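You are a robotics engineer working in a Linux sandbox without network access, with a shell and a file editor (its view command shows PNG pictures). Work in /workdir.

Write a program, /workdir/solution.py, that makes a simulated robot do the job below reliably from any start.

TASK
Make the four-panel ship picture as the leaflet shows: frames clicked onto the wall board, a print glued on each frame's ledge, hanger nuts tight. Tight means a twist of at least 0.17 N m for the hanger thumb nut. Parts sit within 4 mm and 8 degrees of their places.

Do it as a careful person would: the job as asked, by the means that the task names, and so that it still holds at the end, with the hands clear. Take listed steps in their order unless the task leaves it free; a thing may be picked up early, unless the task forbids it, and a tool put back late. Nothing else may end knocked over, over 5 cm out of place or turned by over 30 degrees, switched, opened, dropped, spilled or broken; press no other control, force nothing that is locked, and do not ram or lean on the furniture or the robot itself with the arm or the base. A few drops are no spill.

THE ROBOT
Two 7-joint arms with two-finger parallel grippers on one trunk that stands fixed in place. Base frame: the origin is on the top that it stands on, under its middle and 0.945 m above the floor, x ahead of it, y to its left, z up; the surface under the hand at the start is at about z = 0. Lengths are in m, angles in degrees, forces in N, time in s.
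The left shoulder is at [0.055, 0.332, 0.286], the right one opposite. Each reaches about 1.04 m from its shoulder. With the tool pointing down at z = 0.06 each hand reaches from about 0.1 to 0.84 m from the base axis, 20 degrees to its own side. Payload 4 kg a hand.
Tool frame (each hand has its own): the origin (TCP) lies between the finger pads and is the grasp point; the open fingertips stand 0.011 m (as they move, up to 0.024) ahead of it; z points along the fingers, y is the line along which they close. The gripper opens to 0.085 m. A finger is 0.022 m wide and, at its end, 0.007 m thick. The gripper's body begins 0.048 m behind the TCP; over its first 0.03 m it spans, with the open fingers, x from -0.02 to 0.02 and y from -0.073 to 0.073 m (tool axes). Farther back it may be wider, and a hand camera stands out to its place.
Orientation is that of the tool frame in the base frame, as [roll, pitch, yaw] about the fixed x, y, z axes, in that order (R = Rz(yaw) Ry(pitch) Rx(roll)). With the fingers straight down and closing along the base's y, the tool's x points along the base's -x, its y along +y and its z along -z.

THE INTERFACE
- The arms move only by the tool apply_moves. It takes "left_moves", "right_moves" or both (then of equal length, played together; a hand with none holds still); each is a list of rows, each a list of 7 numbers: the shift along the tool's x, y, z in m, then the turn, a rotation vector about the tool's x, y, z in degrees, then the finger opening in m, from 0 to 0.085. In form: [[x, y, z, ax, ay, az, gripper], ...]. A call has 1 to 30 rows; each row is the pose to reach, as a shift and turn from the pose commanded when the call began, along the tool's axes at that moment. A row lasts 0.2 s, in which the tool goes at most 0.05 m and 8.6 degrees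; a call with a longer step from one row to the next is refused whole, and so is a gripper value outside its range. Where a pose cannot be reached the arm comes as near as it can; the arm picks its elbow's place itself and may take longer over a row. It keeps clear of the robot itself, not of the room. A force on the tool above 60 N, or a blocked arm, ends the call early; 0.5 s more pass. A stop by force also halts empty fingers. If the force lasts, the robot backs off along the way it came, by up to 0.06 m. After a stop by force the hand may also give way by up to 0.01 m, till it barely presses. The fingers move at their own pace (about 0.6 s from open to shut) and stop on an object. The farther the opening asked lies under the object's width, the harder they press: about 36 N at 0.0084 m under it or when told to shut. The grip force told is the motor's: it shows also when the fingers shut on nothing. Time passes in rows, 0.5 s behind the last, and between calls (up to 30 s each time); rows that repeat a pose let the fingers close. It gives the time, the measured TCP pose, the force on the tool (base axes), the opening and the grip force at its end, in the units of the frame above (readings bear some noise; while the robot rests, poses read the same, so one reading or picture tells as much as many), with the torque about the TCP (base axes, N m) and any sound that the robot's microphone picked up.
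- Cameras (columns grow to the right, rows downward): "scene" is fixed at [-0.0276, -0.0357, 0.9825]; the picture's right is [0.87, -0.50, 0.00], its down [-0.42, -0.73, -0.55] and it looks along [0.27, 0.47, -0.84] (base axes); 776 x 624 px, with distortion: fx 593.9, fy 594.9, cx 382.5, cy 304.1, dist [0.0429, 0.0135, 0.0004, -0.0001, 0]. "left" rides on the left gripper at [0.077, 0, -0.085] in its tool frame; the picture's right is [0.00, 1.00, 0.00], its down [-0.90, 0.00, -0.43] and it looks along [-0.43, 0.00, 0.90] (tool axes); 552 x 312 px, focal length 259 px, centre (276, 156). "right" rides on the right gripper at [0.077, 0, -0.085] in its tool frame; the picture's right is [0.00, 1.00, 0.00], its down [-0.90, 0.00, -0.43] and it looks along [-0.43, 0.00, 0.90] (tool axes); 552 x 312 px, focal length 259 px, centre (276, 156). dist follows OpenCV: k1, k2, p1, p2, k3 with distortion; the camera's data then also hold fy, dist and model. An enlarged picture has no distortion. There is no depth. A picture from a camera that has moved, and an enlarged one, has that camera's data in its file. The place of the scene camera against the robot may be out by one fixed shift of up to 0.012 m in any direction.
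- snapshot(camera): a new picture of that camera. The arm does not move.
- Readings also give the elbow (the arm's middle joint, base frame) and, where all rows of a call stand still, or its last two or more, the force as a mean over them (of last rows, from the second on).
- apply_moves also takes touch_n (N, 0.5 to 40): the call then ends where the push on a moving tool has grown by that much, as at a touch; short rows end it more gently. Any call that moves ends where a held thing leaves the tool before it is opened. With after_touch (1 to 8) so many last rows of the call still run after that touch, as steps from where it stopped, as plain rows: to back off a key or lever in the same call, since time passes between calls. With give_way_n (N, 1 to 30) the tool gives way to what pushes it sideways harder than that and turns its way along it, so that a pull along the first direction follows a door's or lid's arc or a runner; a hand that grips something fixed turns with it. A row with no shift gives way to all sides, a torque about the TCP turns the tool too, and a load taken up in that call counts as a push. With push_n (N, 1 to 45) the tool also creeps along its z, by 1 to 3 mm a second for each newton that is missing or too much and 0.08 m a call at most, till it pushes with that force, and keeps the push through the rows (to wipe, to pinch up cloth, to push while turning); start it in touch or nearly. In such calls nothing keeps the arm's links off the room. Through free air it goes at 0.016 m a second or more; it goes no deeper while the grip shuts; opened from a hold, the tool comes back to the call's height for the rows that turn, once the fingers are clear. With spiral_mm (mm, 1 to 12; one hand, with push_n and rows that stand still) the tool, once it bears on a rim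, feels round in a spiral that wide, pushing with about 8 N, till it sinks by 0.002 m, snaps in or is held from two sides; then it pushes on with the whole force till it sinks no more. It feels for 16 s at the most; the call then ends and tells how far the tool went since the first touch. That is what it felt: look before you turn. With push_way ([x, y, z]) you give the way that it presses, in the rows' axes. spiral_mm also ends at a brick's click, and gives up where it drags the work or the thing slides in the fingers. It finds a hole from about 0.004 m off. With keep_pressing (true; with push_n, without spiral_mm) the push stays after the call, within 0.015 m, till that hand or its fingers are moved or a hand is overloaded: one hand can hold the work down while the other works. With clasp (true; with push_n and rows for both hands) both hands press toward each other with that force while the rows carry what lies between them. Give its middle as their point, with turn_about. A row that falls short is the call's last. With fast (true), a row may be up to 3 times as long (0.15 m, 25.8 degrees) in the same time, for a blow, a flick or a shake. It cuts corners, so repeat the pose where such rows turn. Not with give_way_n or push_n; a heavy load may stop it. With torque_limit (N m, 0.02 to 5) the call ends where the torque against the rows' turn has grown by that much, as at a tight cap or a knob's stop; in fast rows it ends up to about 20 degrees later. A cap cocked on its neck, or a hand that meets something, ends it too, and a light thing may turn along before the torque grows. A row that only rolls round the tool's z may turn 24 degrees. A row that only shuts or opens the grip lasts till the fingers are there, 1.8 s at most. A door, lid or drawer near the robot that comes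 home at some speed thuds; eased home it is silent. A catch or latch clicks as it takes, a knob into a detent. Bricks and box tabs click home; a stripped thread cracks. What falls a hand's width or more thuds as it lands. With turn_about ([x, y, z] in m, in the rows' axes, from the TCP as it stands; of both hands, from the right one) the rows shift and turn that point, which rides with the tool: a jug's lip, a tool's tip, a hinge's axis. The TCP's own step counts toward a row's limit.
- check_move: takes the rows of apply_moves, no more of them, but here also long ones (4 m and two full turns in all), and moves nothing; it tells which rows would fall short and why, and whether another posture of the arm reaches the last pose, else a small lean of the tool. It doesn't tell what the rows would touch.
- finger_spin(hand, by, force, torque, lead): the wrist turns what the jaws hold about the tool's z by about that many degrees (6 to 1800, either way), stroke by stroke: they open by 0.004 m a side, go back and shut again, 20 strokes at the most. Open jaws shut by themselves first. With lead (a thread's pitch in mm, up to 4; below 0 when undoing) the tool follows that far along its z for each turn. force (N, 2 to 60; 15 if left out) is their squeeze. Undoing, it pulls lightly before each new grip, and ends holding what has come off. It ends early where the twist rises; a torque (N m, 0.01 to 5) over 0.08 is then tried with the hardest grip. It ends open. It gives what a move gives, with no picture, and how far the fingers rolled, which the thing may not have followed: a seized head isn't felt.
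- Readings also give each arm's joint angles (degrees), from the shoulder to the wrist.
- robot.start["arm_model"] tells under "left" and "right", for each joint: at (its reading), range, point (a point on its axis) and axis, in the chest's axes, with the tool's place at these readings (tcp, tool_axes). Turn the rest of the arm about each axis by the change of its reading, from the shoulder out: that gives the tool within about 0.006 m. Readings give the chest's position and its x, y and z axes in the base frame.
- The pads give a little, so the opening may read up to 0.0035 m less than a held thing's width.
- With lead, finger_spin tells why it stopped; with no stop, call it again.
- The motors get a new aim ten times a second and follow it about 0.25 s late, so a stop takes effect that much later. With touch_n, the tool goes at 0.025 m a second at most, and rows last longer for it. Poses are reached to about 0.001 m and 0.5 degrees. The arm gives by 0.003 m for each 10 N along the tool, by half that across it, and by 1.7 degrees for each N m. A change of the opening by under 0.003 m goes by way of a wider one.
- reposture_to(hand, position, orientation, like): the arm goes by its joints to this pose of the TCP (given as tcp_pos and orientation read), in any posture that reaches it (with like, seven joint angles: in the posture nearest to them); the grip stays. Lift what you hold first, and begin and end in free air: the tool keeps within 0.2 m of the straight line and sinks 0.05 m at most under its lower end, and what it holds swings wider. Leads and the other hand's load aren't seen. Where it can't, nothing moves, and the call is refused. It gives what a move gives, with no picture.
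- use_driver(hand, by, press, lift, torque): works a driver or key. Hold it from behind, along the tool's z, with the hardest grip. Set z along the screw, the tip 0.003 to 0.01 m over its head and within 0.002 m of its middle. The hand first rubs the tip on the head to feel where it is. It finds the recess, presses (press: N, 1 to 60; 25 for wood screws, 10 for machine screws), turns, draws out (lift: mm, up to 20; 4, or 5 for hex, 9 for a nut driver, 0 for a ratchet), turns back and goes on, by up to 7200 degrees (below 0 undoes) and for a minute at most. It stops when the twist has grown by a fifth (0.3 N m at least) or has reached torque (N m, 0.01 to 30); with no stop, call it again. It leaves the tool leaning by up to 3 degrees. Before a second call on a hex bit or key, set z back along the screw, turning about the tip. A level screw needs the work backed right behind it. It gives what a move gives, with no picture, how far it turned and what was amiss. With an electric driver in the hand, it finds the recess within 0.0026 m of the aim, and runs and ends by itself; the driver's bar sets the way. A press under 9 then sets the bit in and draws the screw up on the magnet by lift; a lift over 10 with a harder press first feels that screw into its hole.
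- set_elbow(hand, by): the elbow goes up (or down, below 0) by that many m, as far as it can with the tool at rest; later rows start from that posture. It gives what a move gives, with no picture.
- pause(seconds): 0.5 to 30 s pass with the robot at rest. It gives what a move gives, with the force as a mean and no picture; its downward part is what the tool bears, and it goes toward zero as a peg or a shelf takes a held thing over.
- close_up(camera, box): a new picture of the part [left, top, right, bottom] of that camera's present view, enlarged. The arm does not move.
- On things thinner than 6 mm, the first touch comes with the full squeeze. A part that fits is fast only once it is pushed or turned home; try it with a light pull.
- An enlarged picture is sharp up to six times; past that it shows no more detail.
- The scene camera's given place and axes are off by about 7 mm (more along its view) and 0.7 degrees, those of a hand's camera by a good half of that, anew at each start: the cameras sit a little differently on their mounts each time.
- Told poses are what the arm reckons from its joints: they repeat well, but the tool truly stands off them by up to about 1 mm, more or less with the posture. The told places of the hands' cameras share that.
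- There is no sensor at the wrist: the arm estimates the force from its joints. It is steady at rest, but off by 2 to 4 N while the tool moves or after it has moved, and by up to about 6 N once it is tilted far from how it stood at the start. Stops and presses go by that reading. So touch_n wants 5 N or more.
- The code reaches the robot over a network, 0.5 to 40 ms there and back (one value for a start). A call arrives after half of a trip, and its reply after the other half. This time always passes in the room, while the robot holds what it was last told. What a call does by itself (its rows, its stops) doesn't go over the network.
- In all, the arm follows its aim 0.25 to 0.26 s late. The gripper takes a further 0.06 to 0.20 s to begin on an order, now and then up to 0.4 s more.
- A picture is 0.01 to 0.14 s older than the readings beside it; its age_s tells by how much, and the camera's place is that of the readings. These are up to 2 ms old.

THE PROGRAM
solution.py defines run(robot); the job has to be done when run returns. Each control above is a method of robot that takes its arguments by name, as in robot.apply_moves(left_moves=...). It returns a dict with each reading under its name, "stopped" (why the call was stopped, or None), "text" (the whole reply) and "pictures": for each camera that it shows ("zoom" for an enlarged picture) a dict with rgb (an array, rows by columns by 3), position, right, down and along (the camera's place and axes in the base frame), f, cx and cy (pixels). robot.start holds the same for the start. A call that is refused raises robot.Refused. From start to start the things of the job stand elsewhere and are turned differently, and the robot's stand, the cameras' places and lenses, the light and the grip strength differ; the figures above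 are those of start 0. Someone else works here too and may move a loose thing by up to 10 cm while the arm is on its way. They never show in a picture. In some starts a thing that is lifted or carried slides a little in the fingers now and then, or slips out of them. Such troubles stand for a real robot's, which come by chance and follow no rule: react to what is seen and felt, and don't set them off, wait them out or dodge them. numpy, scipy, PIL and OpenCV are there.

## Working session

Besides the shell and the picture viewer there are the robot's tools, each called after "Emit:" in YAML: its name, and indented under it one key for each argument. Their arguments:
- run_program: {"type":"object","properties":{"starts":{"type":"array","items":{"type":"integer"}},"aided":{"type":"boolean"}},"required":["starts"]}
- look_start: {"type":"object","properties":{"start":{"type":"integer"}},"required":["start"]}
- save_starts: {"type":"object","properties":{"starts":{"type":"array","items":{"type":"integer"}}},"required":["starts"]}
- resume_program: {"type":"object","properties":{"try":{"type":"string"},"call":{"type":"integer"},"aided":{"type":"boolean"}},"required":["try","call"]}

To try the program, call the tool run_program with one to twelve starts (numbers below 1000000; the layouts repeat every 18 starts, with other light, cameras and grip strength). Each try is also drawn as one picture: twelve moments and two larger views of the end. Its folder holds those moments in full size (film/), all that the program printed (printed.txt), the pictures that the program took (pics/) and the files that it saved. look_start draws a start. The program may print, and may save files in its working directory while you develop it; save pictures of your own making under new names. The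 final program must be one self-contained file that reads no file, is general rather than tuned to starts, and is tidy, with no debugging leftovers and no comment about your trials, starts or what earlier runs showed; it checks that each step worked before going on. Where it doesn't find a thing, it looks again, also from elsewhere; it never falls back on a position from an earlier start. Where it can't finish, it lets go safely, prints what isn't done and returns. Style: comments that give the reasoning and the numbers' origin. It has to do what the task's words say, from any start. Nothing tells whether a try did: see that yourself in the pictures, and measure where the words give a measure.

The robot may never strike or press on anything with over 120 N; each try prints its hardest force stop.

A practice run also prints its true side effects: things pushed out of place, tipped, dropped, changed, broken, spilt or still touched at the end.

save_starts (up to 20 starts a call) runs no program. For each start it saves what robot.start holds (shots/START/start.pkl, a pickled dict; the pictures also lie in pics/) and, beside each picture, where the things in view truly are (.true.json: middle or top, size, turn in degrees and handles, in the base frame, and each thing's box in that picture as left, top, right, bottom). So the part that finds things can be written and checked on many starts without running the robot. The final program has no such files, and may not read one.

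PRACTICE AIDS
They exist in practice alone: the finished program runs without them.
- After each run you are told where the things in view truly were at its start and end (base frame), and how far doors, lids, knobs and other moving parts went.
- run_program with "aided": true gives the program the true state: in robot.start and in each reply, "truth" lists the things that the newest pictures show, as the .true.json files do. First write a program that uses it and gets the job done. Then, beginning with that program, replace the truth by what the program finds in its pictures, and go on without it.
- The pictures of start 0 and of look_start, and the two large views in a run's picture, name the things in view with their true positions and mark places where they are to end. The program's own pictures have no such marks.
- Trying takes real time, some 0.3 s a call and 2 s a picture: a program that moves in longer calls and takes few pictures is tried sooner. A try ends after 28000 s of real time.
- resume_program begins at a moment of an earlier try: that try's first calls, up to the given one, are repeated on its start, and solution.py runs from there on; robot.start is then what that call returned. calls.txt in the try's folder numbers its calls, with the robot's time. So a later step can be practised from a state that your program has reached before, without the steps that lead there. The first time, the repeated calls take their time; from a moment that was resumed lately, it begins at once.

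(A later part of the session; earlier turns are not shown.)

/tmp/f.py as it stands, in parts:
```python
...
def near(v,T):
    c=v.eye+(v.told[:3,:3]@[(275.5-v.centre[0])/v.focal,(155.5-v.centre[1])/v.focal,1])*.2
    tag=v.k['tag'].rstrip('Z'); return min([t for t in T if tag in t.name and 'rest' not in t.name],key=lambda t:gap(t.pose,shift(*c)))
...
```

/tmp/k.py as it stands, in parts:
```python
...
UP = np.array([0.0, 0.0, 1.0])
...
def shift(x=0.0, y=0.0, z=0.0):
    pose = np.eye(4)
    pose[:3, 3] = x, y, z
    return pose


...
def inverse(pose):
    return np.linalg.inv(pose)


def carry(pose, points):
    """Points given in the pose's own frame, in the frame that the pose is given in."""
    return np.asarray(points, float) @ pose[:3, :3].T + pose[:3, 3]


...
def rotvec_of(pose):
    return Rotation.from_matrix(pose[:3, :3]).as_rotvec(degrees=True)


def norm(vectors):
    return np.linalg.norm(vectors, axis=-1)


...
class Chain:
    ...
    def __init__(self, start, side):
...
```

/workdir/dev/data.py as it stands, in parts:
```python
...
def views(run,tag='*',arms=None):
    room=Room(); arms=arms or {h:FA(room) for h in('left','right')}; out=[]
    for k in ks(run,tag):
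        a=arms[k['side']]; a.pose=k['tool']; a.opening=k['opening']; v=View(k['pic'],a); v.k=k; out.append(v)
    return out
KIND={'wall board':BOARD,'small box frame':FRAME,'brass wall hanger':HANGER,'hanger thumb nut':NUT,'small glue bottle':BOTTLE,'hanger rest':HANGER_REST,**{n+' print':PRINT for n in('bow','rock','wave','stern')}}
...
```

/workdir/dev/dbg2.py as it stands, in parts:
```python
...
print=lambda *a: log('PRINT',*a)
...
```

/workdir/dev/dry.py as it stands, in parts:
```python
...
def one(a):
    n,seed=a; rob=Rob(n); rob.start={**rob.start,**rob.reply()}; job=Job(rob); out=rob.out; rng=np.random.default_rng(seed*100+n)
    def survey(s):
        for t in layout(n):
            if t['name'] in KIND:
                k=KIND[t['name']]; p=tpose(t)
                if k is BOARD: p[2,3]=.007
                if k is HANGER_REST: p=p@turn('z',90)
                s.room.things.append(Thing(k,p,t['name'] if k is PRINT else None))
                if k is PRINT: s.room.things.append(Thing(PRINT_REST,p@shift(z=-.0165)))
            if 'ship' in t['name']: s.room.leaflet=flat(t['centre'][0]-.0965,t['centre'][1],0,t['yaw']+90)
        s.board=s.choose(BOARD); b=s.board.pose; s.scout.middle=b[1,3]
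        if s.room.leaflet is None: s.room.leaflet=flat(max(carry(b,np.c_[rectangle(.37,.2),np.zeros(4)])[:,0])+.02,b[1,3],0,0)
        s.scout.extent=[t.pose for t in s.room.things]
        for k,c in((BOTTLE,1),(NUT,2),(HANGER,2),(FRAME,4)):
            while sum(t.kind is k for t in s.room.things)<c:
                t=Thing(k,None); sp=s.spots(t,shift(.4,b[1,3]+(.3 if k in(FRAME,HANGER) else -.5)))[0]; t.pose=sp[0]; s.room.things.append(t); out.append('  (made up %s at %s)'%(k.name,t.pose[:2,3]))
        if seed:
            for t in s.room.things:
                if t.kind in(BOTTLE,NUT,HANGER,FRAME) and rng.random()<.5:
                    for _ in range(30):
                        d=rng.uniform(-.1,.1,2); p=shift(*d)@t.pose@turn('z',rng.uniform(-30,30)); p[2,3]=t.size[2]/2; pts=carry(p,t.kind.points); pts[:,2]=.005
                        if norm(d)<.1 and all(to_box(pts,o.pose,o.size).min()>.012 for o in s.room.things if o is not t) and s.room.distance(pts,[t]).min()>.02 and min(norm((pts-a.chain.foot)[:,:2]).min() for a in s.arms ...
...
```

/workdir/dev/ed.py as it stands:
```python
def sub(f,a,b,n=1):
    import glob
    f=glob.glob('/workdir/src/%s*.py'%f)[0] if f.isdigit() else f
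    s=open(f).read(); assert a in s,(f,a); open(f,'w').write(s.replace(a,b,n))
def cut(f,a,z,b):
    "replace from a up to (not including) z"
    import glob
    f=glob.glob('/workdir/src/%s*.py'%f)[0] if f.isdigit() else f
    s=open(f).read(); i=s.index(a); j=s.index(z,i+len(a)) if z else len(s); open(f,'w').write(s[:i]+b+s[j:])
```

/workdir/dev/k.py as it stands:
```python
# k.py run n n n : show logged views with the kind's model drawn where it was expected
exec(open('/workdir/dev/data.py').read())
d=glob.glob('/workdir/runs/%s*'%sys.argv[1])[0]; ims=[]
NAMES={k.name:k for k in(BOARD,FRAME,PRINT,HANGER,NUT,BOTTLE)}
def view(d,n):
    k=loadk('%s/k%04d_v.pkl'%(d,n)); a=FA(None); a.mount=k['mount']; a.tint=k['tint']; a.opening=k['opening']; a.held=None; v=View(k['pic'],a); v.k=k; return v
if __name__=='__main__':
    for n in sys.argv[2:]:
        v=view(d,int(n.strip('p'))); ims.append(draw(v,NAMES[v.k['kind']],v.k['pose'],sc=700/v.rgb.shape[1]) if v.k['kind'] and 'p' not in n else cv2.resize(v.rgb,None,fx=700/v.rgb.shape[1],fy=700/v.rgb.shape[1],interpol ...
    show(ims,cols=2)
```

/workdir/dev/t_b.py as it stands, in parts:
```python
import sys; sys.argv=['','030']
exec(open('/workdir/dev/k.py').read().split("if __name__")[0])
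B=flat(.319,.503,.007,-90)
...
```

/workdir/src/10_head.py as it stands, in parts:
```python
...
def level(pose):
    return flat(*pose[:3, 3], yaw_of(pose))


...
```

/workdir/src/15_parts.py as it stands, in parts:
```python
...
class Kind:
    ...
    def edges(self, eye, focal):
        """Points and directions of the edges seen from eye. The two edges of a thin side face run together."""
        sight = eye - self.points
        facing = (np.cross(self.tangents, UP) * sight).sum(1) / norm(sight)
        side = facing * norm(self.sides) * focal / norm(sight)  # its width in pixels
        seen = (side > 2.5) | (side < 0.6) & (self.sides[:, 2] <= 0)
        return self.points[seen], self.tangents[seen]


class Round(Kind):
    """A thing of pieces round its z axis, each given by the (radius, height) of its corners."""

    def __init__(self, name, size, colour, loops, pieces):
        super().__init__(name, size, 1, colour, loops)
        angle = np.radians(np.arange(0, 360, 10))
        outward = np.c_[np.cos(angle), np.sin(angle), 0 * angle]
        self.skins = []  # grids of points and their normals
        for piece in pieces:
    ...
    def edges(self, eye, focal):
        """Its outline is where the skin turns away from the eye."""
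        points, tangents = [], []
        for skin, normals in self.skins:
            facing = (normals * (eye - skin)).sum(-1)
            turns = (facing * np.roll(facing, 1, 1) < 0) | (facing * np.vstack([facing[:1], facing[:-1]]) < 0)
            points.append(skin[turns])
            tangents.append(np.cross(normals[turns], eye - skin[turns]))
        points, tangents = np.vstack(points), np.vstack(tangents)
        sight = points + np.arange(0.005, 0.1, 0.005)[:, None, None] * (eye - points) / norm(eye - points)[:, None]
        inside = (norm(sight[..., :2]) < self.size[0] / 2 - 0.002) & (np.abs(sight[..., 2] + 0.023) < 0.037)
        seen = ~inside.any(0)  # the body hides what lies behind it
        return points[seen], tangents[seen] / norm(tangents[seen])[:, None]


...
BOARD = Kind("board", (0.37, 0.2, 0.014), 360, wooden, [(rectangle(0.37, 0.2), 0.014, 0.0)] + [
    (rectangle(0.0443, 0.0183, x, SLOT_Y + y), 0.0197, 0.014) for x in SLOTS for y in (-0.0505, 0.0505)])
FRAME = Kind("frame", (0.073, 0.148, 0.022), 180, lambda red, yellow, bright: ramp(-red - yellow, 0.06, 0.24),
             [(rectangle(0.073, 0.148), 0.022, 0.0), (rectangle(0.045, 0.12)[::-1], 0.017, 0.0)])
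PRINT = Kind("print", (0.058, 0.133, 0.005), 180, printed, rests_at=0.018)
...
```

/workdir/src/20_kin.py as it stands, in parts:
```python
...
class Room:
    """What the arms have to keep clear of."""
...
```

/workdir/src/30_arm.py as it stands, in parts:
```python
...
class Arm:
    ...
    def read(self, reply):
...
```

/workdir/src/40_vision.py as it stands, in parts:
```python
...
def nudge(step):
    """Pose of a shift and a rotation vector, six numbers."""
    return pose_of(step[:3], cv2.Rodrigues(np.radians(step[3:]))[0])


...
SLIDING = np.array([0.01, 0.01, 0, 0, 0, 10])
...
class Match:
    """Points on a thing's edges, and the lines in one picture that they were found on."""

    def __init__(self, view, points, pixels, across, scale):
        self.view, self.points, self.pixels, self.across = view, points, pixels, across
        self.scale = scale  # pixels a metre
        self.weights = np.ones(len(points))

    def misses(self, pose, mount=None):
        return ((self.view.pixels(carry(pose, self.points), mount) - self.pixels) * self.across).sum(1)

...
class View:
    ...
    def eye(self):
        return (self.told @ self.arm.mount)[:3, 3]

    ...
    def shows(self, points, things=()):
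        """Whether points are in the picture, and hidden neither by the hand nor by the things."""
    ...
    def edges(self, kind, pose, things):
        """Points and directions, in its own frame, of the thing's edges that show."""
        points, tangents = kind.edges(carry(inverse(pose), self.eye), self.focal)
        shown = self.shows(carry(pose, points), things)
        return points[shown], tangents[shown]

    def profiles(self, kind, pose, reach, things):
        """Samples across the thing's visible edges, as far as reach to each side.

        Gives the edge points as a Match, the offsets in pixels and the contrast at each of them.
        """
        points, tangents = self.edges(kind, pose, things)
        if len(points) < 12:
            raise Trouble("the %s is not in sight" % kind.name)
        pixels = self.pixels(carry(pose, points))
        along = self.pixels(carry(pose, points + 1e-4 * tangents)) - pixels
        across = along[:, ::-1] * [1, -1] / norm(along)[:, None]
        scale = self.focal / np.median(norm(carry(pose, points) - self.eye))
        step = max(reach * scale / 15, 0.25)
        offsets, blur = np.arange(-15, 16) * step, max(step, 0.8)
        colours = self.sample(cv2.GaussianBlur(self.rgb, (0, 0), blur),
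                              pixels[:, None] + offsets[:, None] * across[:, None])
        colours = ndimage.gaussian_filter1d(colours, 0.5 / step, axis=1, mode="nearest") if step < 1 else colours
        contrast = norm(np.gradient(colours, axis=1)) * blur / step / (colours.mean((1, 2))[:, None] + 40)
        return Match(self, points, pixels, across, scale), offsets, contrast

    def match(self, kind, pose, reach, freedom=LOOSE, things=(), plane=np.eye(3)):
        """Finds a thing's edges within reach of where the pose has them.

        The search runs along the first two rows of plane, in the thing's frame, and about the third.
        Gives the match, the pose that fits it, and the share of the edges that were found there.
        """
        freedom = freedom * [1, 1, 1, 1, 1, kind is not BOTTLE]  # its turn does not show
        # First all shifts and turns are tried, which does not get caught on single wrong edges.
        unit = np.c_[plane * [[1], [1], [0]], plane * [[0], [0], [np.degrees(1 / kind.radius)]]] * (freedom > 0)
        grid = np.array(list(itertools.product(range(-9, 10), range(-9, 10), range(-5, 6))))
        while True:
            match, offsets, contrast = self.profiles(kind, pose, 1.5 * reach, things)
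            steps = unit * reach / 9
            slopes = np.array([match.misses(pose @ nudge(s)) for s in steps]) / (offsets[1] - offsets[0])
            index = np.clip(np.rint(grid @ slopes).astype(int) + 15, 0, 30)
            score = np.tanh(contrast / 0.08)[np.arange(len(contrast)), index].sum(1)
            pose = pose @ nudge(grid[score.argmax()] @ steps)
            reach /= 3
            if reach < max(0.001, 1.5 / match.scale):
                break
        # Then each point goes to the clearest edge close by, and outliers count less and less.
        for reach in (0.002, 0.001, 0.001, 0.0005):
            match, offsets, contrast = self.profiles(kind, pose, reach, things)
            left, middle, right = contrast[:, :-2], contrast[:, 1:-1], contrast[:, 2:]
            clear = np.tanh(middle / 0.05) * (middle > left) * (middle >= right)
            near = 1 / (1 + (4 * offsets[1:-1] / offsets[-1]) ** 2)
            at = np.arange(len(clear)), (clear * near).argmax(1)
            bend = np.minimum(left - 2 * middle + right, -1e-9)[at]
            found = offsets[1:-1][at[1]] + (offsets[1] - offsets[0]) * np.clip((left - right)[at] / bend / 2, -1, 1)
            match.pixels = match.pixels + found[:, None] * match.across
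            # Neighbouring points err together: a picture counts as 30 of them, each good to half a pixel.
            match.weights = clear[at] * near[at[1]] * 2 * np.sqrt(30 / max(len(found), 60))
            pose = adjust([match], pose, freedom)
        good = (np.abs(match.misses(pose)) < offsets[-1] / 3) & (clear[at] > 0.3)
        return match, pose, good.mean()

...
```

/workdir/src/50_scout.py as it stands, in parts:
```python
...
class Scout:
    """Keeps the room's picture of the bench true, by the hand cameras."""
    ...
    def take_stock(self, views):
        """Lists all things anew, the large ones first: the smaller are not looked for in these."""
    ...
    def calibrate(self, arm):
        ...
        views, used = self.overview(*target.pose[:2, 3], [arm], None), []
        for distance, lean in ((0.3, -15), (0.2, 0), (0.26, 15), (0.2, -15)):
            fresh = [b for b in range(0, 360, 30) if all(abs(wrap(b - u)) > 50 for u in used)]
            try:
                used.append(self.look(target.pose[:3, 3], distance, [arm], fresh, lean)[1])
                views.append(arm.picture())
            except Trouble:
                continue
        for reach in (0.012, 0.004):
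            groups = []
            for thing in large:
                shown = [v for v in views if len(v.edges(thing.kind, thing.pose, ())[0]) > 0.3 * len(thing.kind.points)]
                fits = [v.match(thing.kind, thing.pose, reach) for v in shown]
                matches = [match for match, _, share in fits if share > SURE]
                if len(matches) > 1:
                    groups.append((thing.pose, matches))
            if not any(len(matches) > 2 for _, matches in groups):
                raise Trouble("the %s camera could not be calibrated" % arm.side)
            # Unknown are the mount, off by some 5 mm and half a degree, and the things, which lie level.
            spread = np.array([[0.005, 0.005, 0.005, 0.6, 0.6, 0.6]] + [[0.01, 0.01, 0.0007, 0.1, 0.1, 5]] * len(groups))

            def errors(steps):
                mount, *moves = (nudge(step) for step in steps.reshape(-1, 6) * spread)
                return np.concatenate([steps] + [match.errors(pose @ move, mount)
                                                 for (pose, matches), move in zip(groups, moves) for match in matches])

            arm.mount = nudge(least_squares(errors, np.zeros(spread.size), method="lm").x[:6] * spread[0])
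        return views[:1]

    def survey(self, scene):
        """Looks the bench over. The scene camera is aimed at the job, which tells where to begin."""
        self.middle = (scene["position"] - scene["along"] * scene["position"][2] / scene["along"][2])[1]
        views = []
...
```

View /workdir/v/m.png

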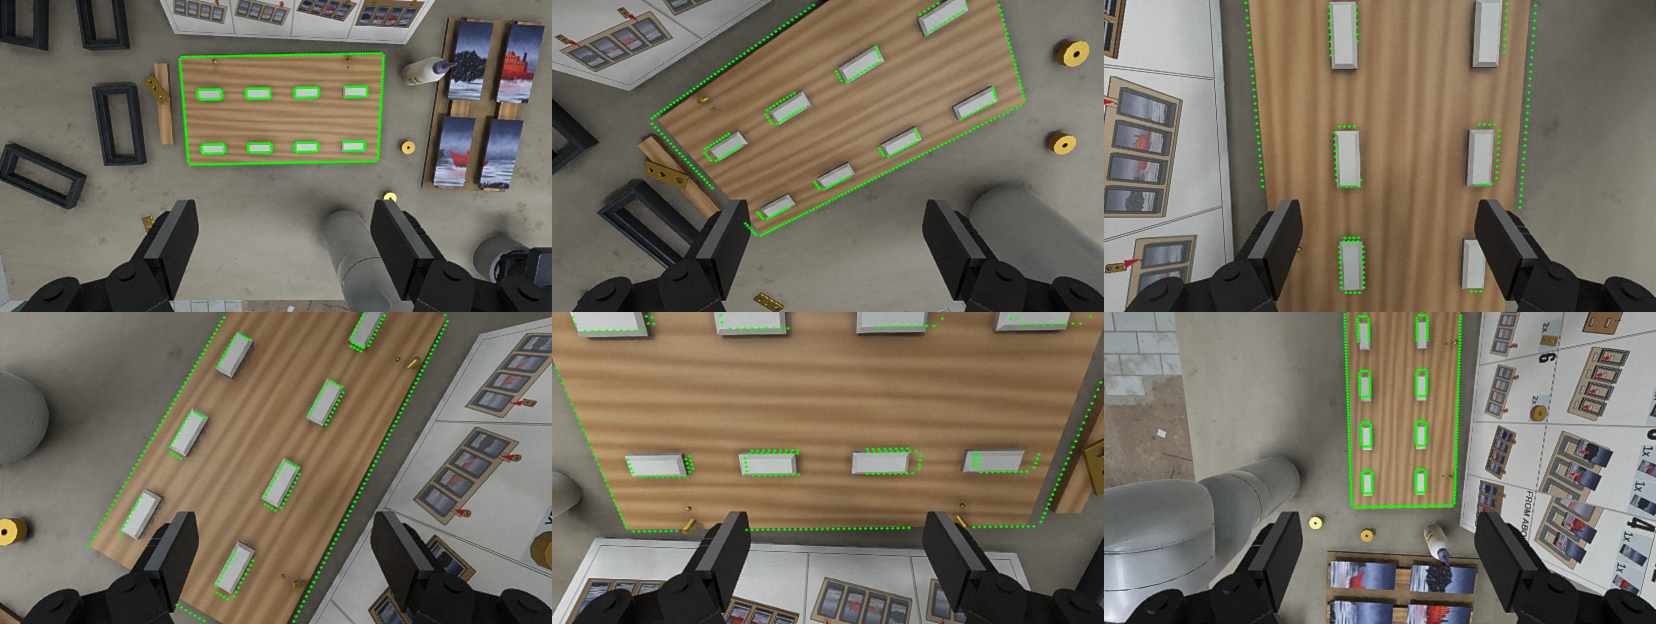

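```bash
cd /workdir; python3 - <<'E'
exec(open('dev/ed.py').read())
cut('15','''        """Points and directions of the edges seen from eye.''','class Round','''        """Points, directions and worth of the edges seen from eye. The two of a thin side face run together."""
        sight = eye - self.points
        facing = (np.cross(self.tangents, UP) * sight).sum(1) / norm(sight)
        side = facing * norm(self.sides) * focal / norm(sight)  # its width in pixels
        seen = (side > 0.6) | (self.sides[:, 2] <= 0)
        return self.points[seen], self.tangents[seen], np.where((side > 0.6) & (side < 2.5), 0.25, 1)[seen]


''')
sub('15',"return points[seen], tangents[seen] / norm(tangents[seen])[:, None]","return points[seen], tangents[seen] / norm(tangents[seen])[:, None], np.ones(seen.sum())")
sub('40','''    def __init__(self, view, points, pixels, across, scale):
        self.view, self.points, self.pixels, self.across = view, points, pixels, across
        self.scale = scale  # pixels a metre
        self.weights = np.ones(len(points))
''','''    def __init__(self, view, points, weights, pixels, across, scale):
        self.view, self.points, self.weights, self.pixels, self.across = view, points, weights, pixels, across
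        self.scale = scale  # pixels a metre
''')
cut('40','''        """Points and directions, in its own frame''','    def profiles','''        """Points, directions and worth of the thing's edges that show, in its own frame."""
        edges = kind.edges(carry(inverse(pose), self.eye), self.focal)
        shown = self.shows(carry(pose, edges[0]), things)
        return [each[shown] for each in edges]

''')
sub('40',"points, tangents = self.edges(kind, pose, things)","points, tangents, worth = self.edges(kind, pose, things)")
sub('40',"Match(self, points, pixels, across, scale)","Match(self, points, worth, pixels, across, scale)")
cut('40','''        unit = np.c_[plane''','''        # Then each point''','''        sight = carry(inverse(pose), self.eye)
        unit = np.c_[np.vstack([plane[:2], 0 * UP, 3 * sight / norm(sight) * (freedom[2] > 0)]),
                     np.outer([0, 0, np.degrees(1 / kind.radius), 0], plane[2])] * (freedom > 0)
        grid = np.array(list(itertools.product(range(-9, 10), range(-9, 10), range(-5, 6),
                                               range(-3, 4) if freedom[2] else [0])), np.float32)
        while True:
            match, offsets, contrast = self.profiles(kind, pose, 1.5 * reach, things)
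            steps, few = unit * reach / 9, np.arange(0, len(contrast), len(contrast) // 150 + 1)
            slopes = np.float32([match.misses(pose @ nudge(s))[few] for s in steps] / (offsets[1] - offsets[0]))
            index = np.clip(np.rint(grid @ slopes).astype(np.int32) + 15, 0, 30)
            score = np.tanh(contrast / 0.08)[few, index] @ np.sqrt(match.weights[few])
            pose = pose @ nudge(grid[(score * (1 - 0.002 * norm(grid))).argmax()] @ steps)
            reach /= 3
            if reach < max(0.001, 1.5 / match.scale):
                break
''')
sub('40',"""            match.weights = clear[at] * near[at[1]] * 2 * np.sqrt(30 / max(len(found), 60))
""","""            worth = match.weights
            match.weights = worth * clear[at] * near[at[1]] * 2 * np.sqrt(30 / max(worth.sum(), 60))
""")
sub('40',"""        good = (np.abs(match.misses(pose)) < offsets[-1] / 3) & (clear[at] > 0.3)
        return match, pose, good.mean()""","""        good = (np.abs(match.misses(pose)) < offsets[-1] / 3) & (clear[at] > (0.6 if kind.name == "board" else 0.3))
        return match, pose, np.average(good, weights=worth)""")
sub('50','''        for reach in (0.012, 0.004):
            groups = []
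            for thing in large:
                shown = [v for v in views if len(v.edges(thing.kind, thing.pose, ())[0]) > 0.3 * len(thing.kind.points)]
''','''        self.fit_mount(arm, views, large)
        return views[:1]

    @staticmethod
    def fit_mount(arm, views, large):
        for reach in (0.016, 0.006, 0.003):
            groups = []
            for thing in large:
                shown = [v for v in views if len(v.edges(thing.kind, thing.pose, ())[0]) > 70]
''')
sub('50',"groups.append((thing.pose, matches))","groups.append((thing, matches))")
cut('50','''            # Unknown are the mount''','    def survey','''            # Unknown are the mount, off by some 5 mm and half a degree, and the things, which lie level.
            spread = np.array([[0.005] * 3 + [0.6] * 3] + [[0.01, 0.01, 0.0007, 0.1, 0.1, 5]] * len(groups))

            def errors(steps):
                mount, *moves = (nudge(step) for step in steps.reshape(-1, 6) * spread)
                return np.concatenate([steps] + [match.errors(thing.pose @ move, mount)
                                                 for (thing, matches), move in zip(groups, moves) for match in matches])

            steps = least_squares(errors, np.zeros(spread.size), method="lm").x.reshape(-1, 6) * spread
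            arm.mount = nudge(steps[0])
            for (thing, _), step in zip(groups, steps[1:]):
                thing.pose = thing.pose @ nudge(step * (SLIDING > 0))

''')
E
cat > dev/t_c.py <<'E'
import sys; runs=sys.argv[1:]; sys.argv=['',runs[0]]
exec(open('/workdir/dev/k.py').read().split("if __name__")[0])
def one(run):
    d=glob.glob('/workdir/runs/%s*'%run)[0]; out=[run]
    ns=sorted(int(f[-10:-6]) for f in glob.glob(d+'/k*_v.pkl'))[:10]
    vs=[view(d,n) for n in ns]; arm=vs[5].arm; arm.side='left'
    for v in vs: 
        if v.k['side']==vs[5].k['side']: v.arm=arm
    room=Room(); room.arms=[]; sc=Scout(room); t0=time.process_time(); sc.take_stock(vs[:5])
    T=[u for v in vs for u in v.k['truth']]
    def rep():
        e=[]
        for t in room.things:
            c=[u for u in T if u['name'] in KIND and KIND[u['name']] is t.kind]
            if c: e.append(min(norm(t.pose[:2,3]-u['centre'][:2]) for u in c)*1e3)
        out.append(' %d things, err %s cpu %.1f'%(len(e),np.round(e,1).tolist(),time.process_time()-t0))
    rep(); large=[t for t in room.things if t.kind in(BOARD,PRINT,FRAME)]
    try: sc.fit_mount(arm,vs[5:],large)
    except Trouble as e: out.append(str(e))
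    out.append(' mount %s %s shares %s'%(np.round(arm.mount[:3,3]*1e3,1),np.round(rotvec_of(arm.mount),2),[round(v.match(BOARD,large[0].pose,.003,SLIDING)[2],2) for v in vs[5:]]))
    out.append(' wrong %s'%[round(v.match(BOARD,large[0].pose@shift(*s),.005,SLIDING)[2],2) for v in vs[5:] for s in((.03,0),(0,.02),(.02,.03))])
    sc.take_stock(vs[:6]); rep(); return '\n'.join(out).replace('np.float64','')
import multiprocessing as mp; cv2.setNumThreads(1)
with mp.Pool(2) as P:
    for r in P.imap(one,runs): print(r)
E
export OMP_NUM_THREADS=1; python3 dev/t_c.py 033_start{54,55,56,57,60,65}
```

```text
033_start54
 15 things, err [1.8, 2.9, 3.1, 4.2, 3.2, 1.2, 7.6, 2.0, 1.0, 3.0, 2.8, 2.9, 2.9, 1.9, 2.3] cpu 10.5
 mount [ 1.3 -0.4 -2.3] [ 0.2  -0.18  0.34] shares [(0.93), (0.97), (0.94), (0.96), (0.87)]
 wrong [(0.6), (0.77), (0.32), (0.57), (0.5), (0.33), (0.54), (0.42), (0.23), (0.64), (0.6), (0.23), (0.34), (0.42), (0.14)]
 15 things, err [1.3, 1.4, 0.4, 0.9, 1.0, 1.3, 6.4, 2.2, 0.5, 1.6, 2.6, 0.8, 1.4, 1.8, 0.8] cpu 26.8
033_start55
 15 things, err [9.4, 3.8, 2.4, 6.1, 6.8, 7.4, 6.6, 1.7, 0.5, 5.2, 5.4, 6.9, 2.2, 7.5, 5.3] cpu 10.6
 mount [-3.9 -0.1 -7.4] [-0.17 -0.1   0.4 ] shares [(0.92), (0.97), (0.94), (0.96), (0.92)]
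 wrong [(0.6), (0.64), (0.36), (0.58), (0.54), (0.36), (0.57), (0.3), (0.26), (0.62), (0.36), (0.29), (0.37), (0.41), (0.19)]
 15 things, err [1.9, 1.9, 1.8, 1.1, 0.9, 2.0, 4.1, 1.9, 5.1, 1.8, 6.6, 2.5, 2.7, 3.6, 1.1] cpu 26.9
033_start56
 14 things, err [2.3, 4.2, 3.5, 3.8, 2.5, 5.4, 1.4, 8.0, 4.8, 3.3, 0.3, 4.1, 1.0, 3.4] cpu 11.5
 mount [0.1 0.7 5.9] [ 0.11 -0.62  1.64] shares [(0.92), (0.78), (0.56), (0.86), (0.33)]
 wrong [(0.6), (0.75), (0.39), (0.51), (0.47), (0.29), (0.3), (0.41), (0.18), (0.59), (0.58), (0.22), (0.28), (0.36), (0.16)]
 15 things, err [4.3, 2.5, 6.3, 1.8, 6.7, 6.7, 7.3, 18.2, 3.4, 6.4, 5.6, 9.8, 11.9, 169.5, 7.7] cpu 28.6
033_start57
 15 things, err [5.0, 3.0, 3.1, 2.8, 2.5, 4.0, 4.2, 7.0, 5.9, 3.0, 5.8, 4.5, 3.5, 3.8, 4.9] cpu 11.7
 mount [-0.1  0.7  1.4] [ 0.66 -0.66  1.38] shares [(0.95), (0.71), (0.61), (0.87), (0.31)]
 wrong [(0.59), (0.57), (0.44), (0.47), (0.45), (0.25), (0.28), (0.33), (0.18), (0.6), (0.41), (0.21), (0.3), (0.31), (0.16)]
 15 things, err [2.9, 6.4, 7.7, 9.0, 3.9, 11.2, 0.8, 9.5, 8.3, 2.7, 8.7, 10.4, 5.3, 3.5, 0.6] cpu 29.2
033_start60
 15 things, err [6.3, 4.3, 4.5, 5.7, 5.9, 7.0, 3.9, 4.3, 5.4, 4.7, 5.5, 12.4, 4.7, 5.4, 4.2] cpu 10.0
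 mount [-3.9 -0.4 -2.2] [ 0.6  -0.07  1.19] shares [(0.96), (0.81), (0.63), (0.72), (0.64)]
 wrong [(0.56), (0.54), (0.29), (0.45), (0.38), (0.18), (0.35), (0.23), (0.12), (0.49), (0.29), (0.11), (0.42), (0.34), (0.2)]
 15 things, err [2.4, 2.3, 0.5, 2.5, 3.1, 1.1, 3.0, 1.7, 3.0, 2.6, 3.9, 6.5, 2.8, 1.5, 16.3] cpu 24.3
033_start65
 15 things, err [10.1, 8.9, 8.2, 8.3, 8.9, 9.1, 8.4, 8.0, 7.8, 7.9, 5.7, 14.0, 8.8, 8.7, 7.4] cpu 10.8
 mount [ 1.7  2.5 -2.6] [-0.68 -0.33  0.34] shares [(0.94), (0.92), (0.97), (0.91), (0.93)]
 wrong [(0.66), (0.61), (0.39), (0.61), (0.44), (0.3), (0.55), (0.32), (0.14), (0.62), (0.39), (0.19), (0.56), (0.33), (0.22)]
 15 things, err [1.9, 2.3, 0.9, 0.7, 2.8, 1.3, 1.9, 6.5, 0.7, 1.5, 1.4, 3.7, 1.8, 2.1, 1.1] cpu 25.7
```

```bash
cd /workdir; ls; wc -l src/*.py; cat dev/mk.sh; cat dev/t_c.py
```

```text
dev
pics
runs
shots
solution.py
src
start0
v
   90 src/10_head.py
  146 src/15_parts.py
  187 src/20_kin.py
  229 src/30_arm.py
  213 src/40_vision.py
  206 src/50_scout.py
  184 src/60_move.py
  354 src/70_job.py
 1609 total
#!/bin/bash
# mk.sh [experiment.py] : program + debugging + experiment -> solution.py
cd /workdir; cat src/[0-9]*.py dev/dbg.py dev/dbg2.py "$@" > solution.py; python3 -c "import ast;ast.parse(open('solution.py').read())"
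import sys; runs=sys.argv[1:]; sys.argv=['',runs[0]]
exec(open('/workdir/dev/k.py').read().split("if __name__")[0])
def one(run):
    d=glob.glob('/workdir/runs/%s*'%run)[0]; out=[run]
    ns=sorted(int(f[-10:-6]) for f in glob.glob(d+'/k*_v.pkl'))[:10]
    vs=[view(d,n) for n in ns]; arm=vs[5].arm; arm.side='left'
    for v in vs: 
        if v.k['side']==vs[5].k['side']: v.arm=arm
    room=Room(); room.arms=[]; sc=Scout(room); t0=time.process_time(); sc.take_stock(vs[:5])
    T=[u for v in vs for u in v.k['truth']]
    def rep():
        e=[]
        for t in room.things:
            c=[u for u in T if u['name'] in KIND and KIND[u['name']] is t.kind]
            if c: e.append(min(norm(t.pose[:2,3]-u['centre'][:2]) for u in c)*1e3)
        out.append(' %d things, err %s cpu %.1f'%(len(e),np.round(e,1).tolist(),time.process_time()-t0))
    rep(); large=[t for t in room.things if t.kind in(BOARD,PRINT,FRAME)]
    try: sc.fit_mount(arm,vs[5:],large)
    except Trouble as e: out.append(str(e))
    out.append(' mount %s %s shares %s'%(np.round(arm.mount[:3,3]*1e3,1),np.round(rotvec_of(arm.mount),2),[round(v.match(BOARD,large[0].pose,.003,SLIDING)[2],2) for v in vs[5:]]))
    out.append(' wrong %s'%[round(v.match(BOARD,large[0].pose@shift(*s),.005,SLIDING)[2],2) for v in vs[5:] for s in((.03,0),(0,.02),(.02,.03))])
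    sc.take_stock(vs[:6]); rep(); return '\n'.join(out).replace('np.float64','')
import multiprocessing as mp; cv2.setNumThreads(1)
with mp.Pool(2) as P:
    for r in P.imap(one,runs): print(r)
```

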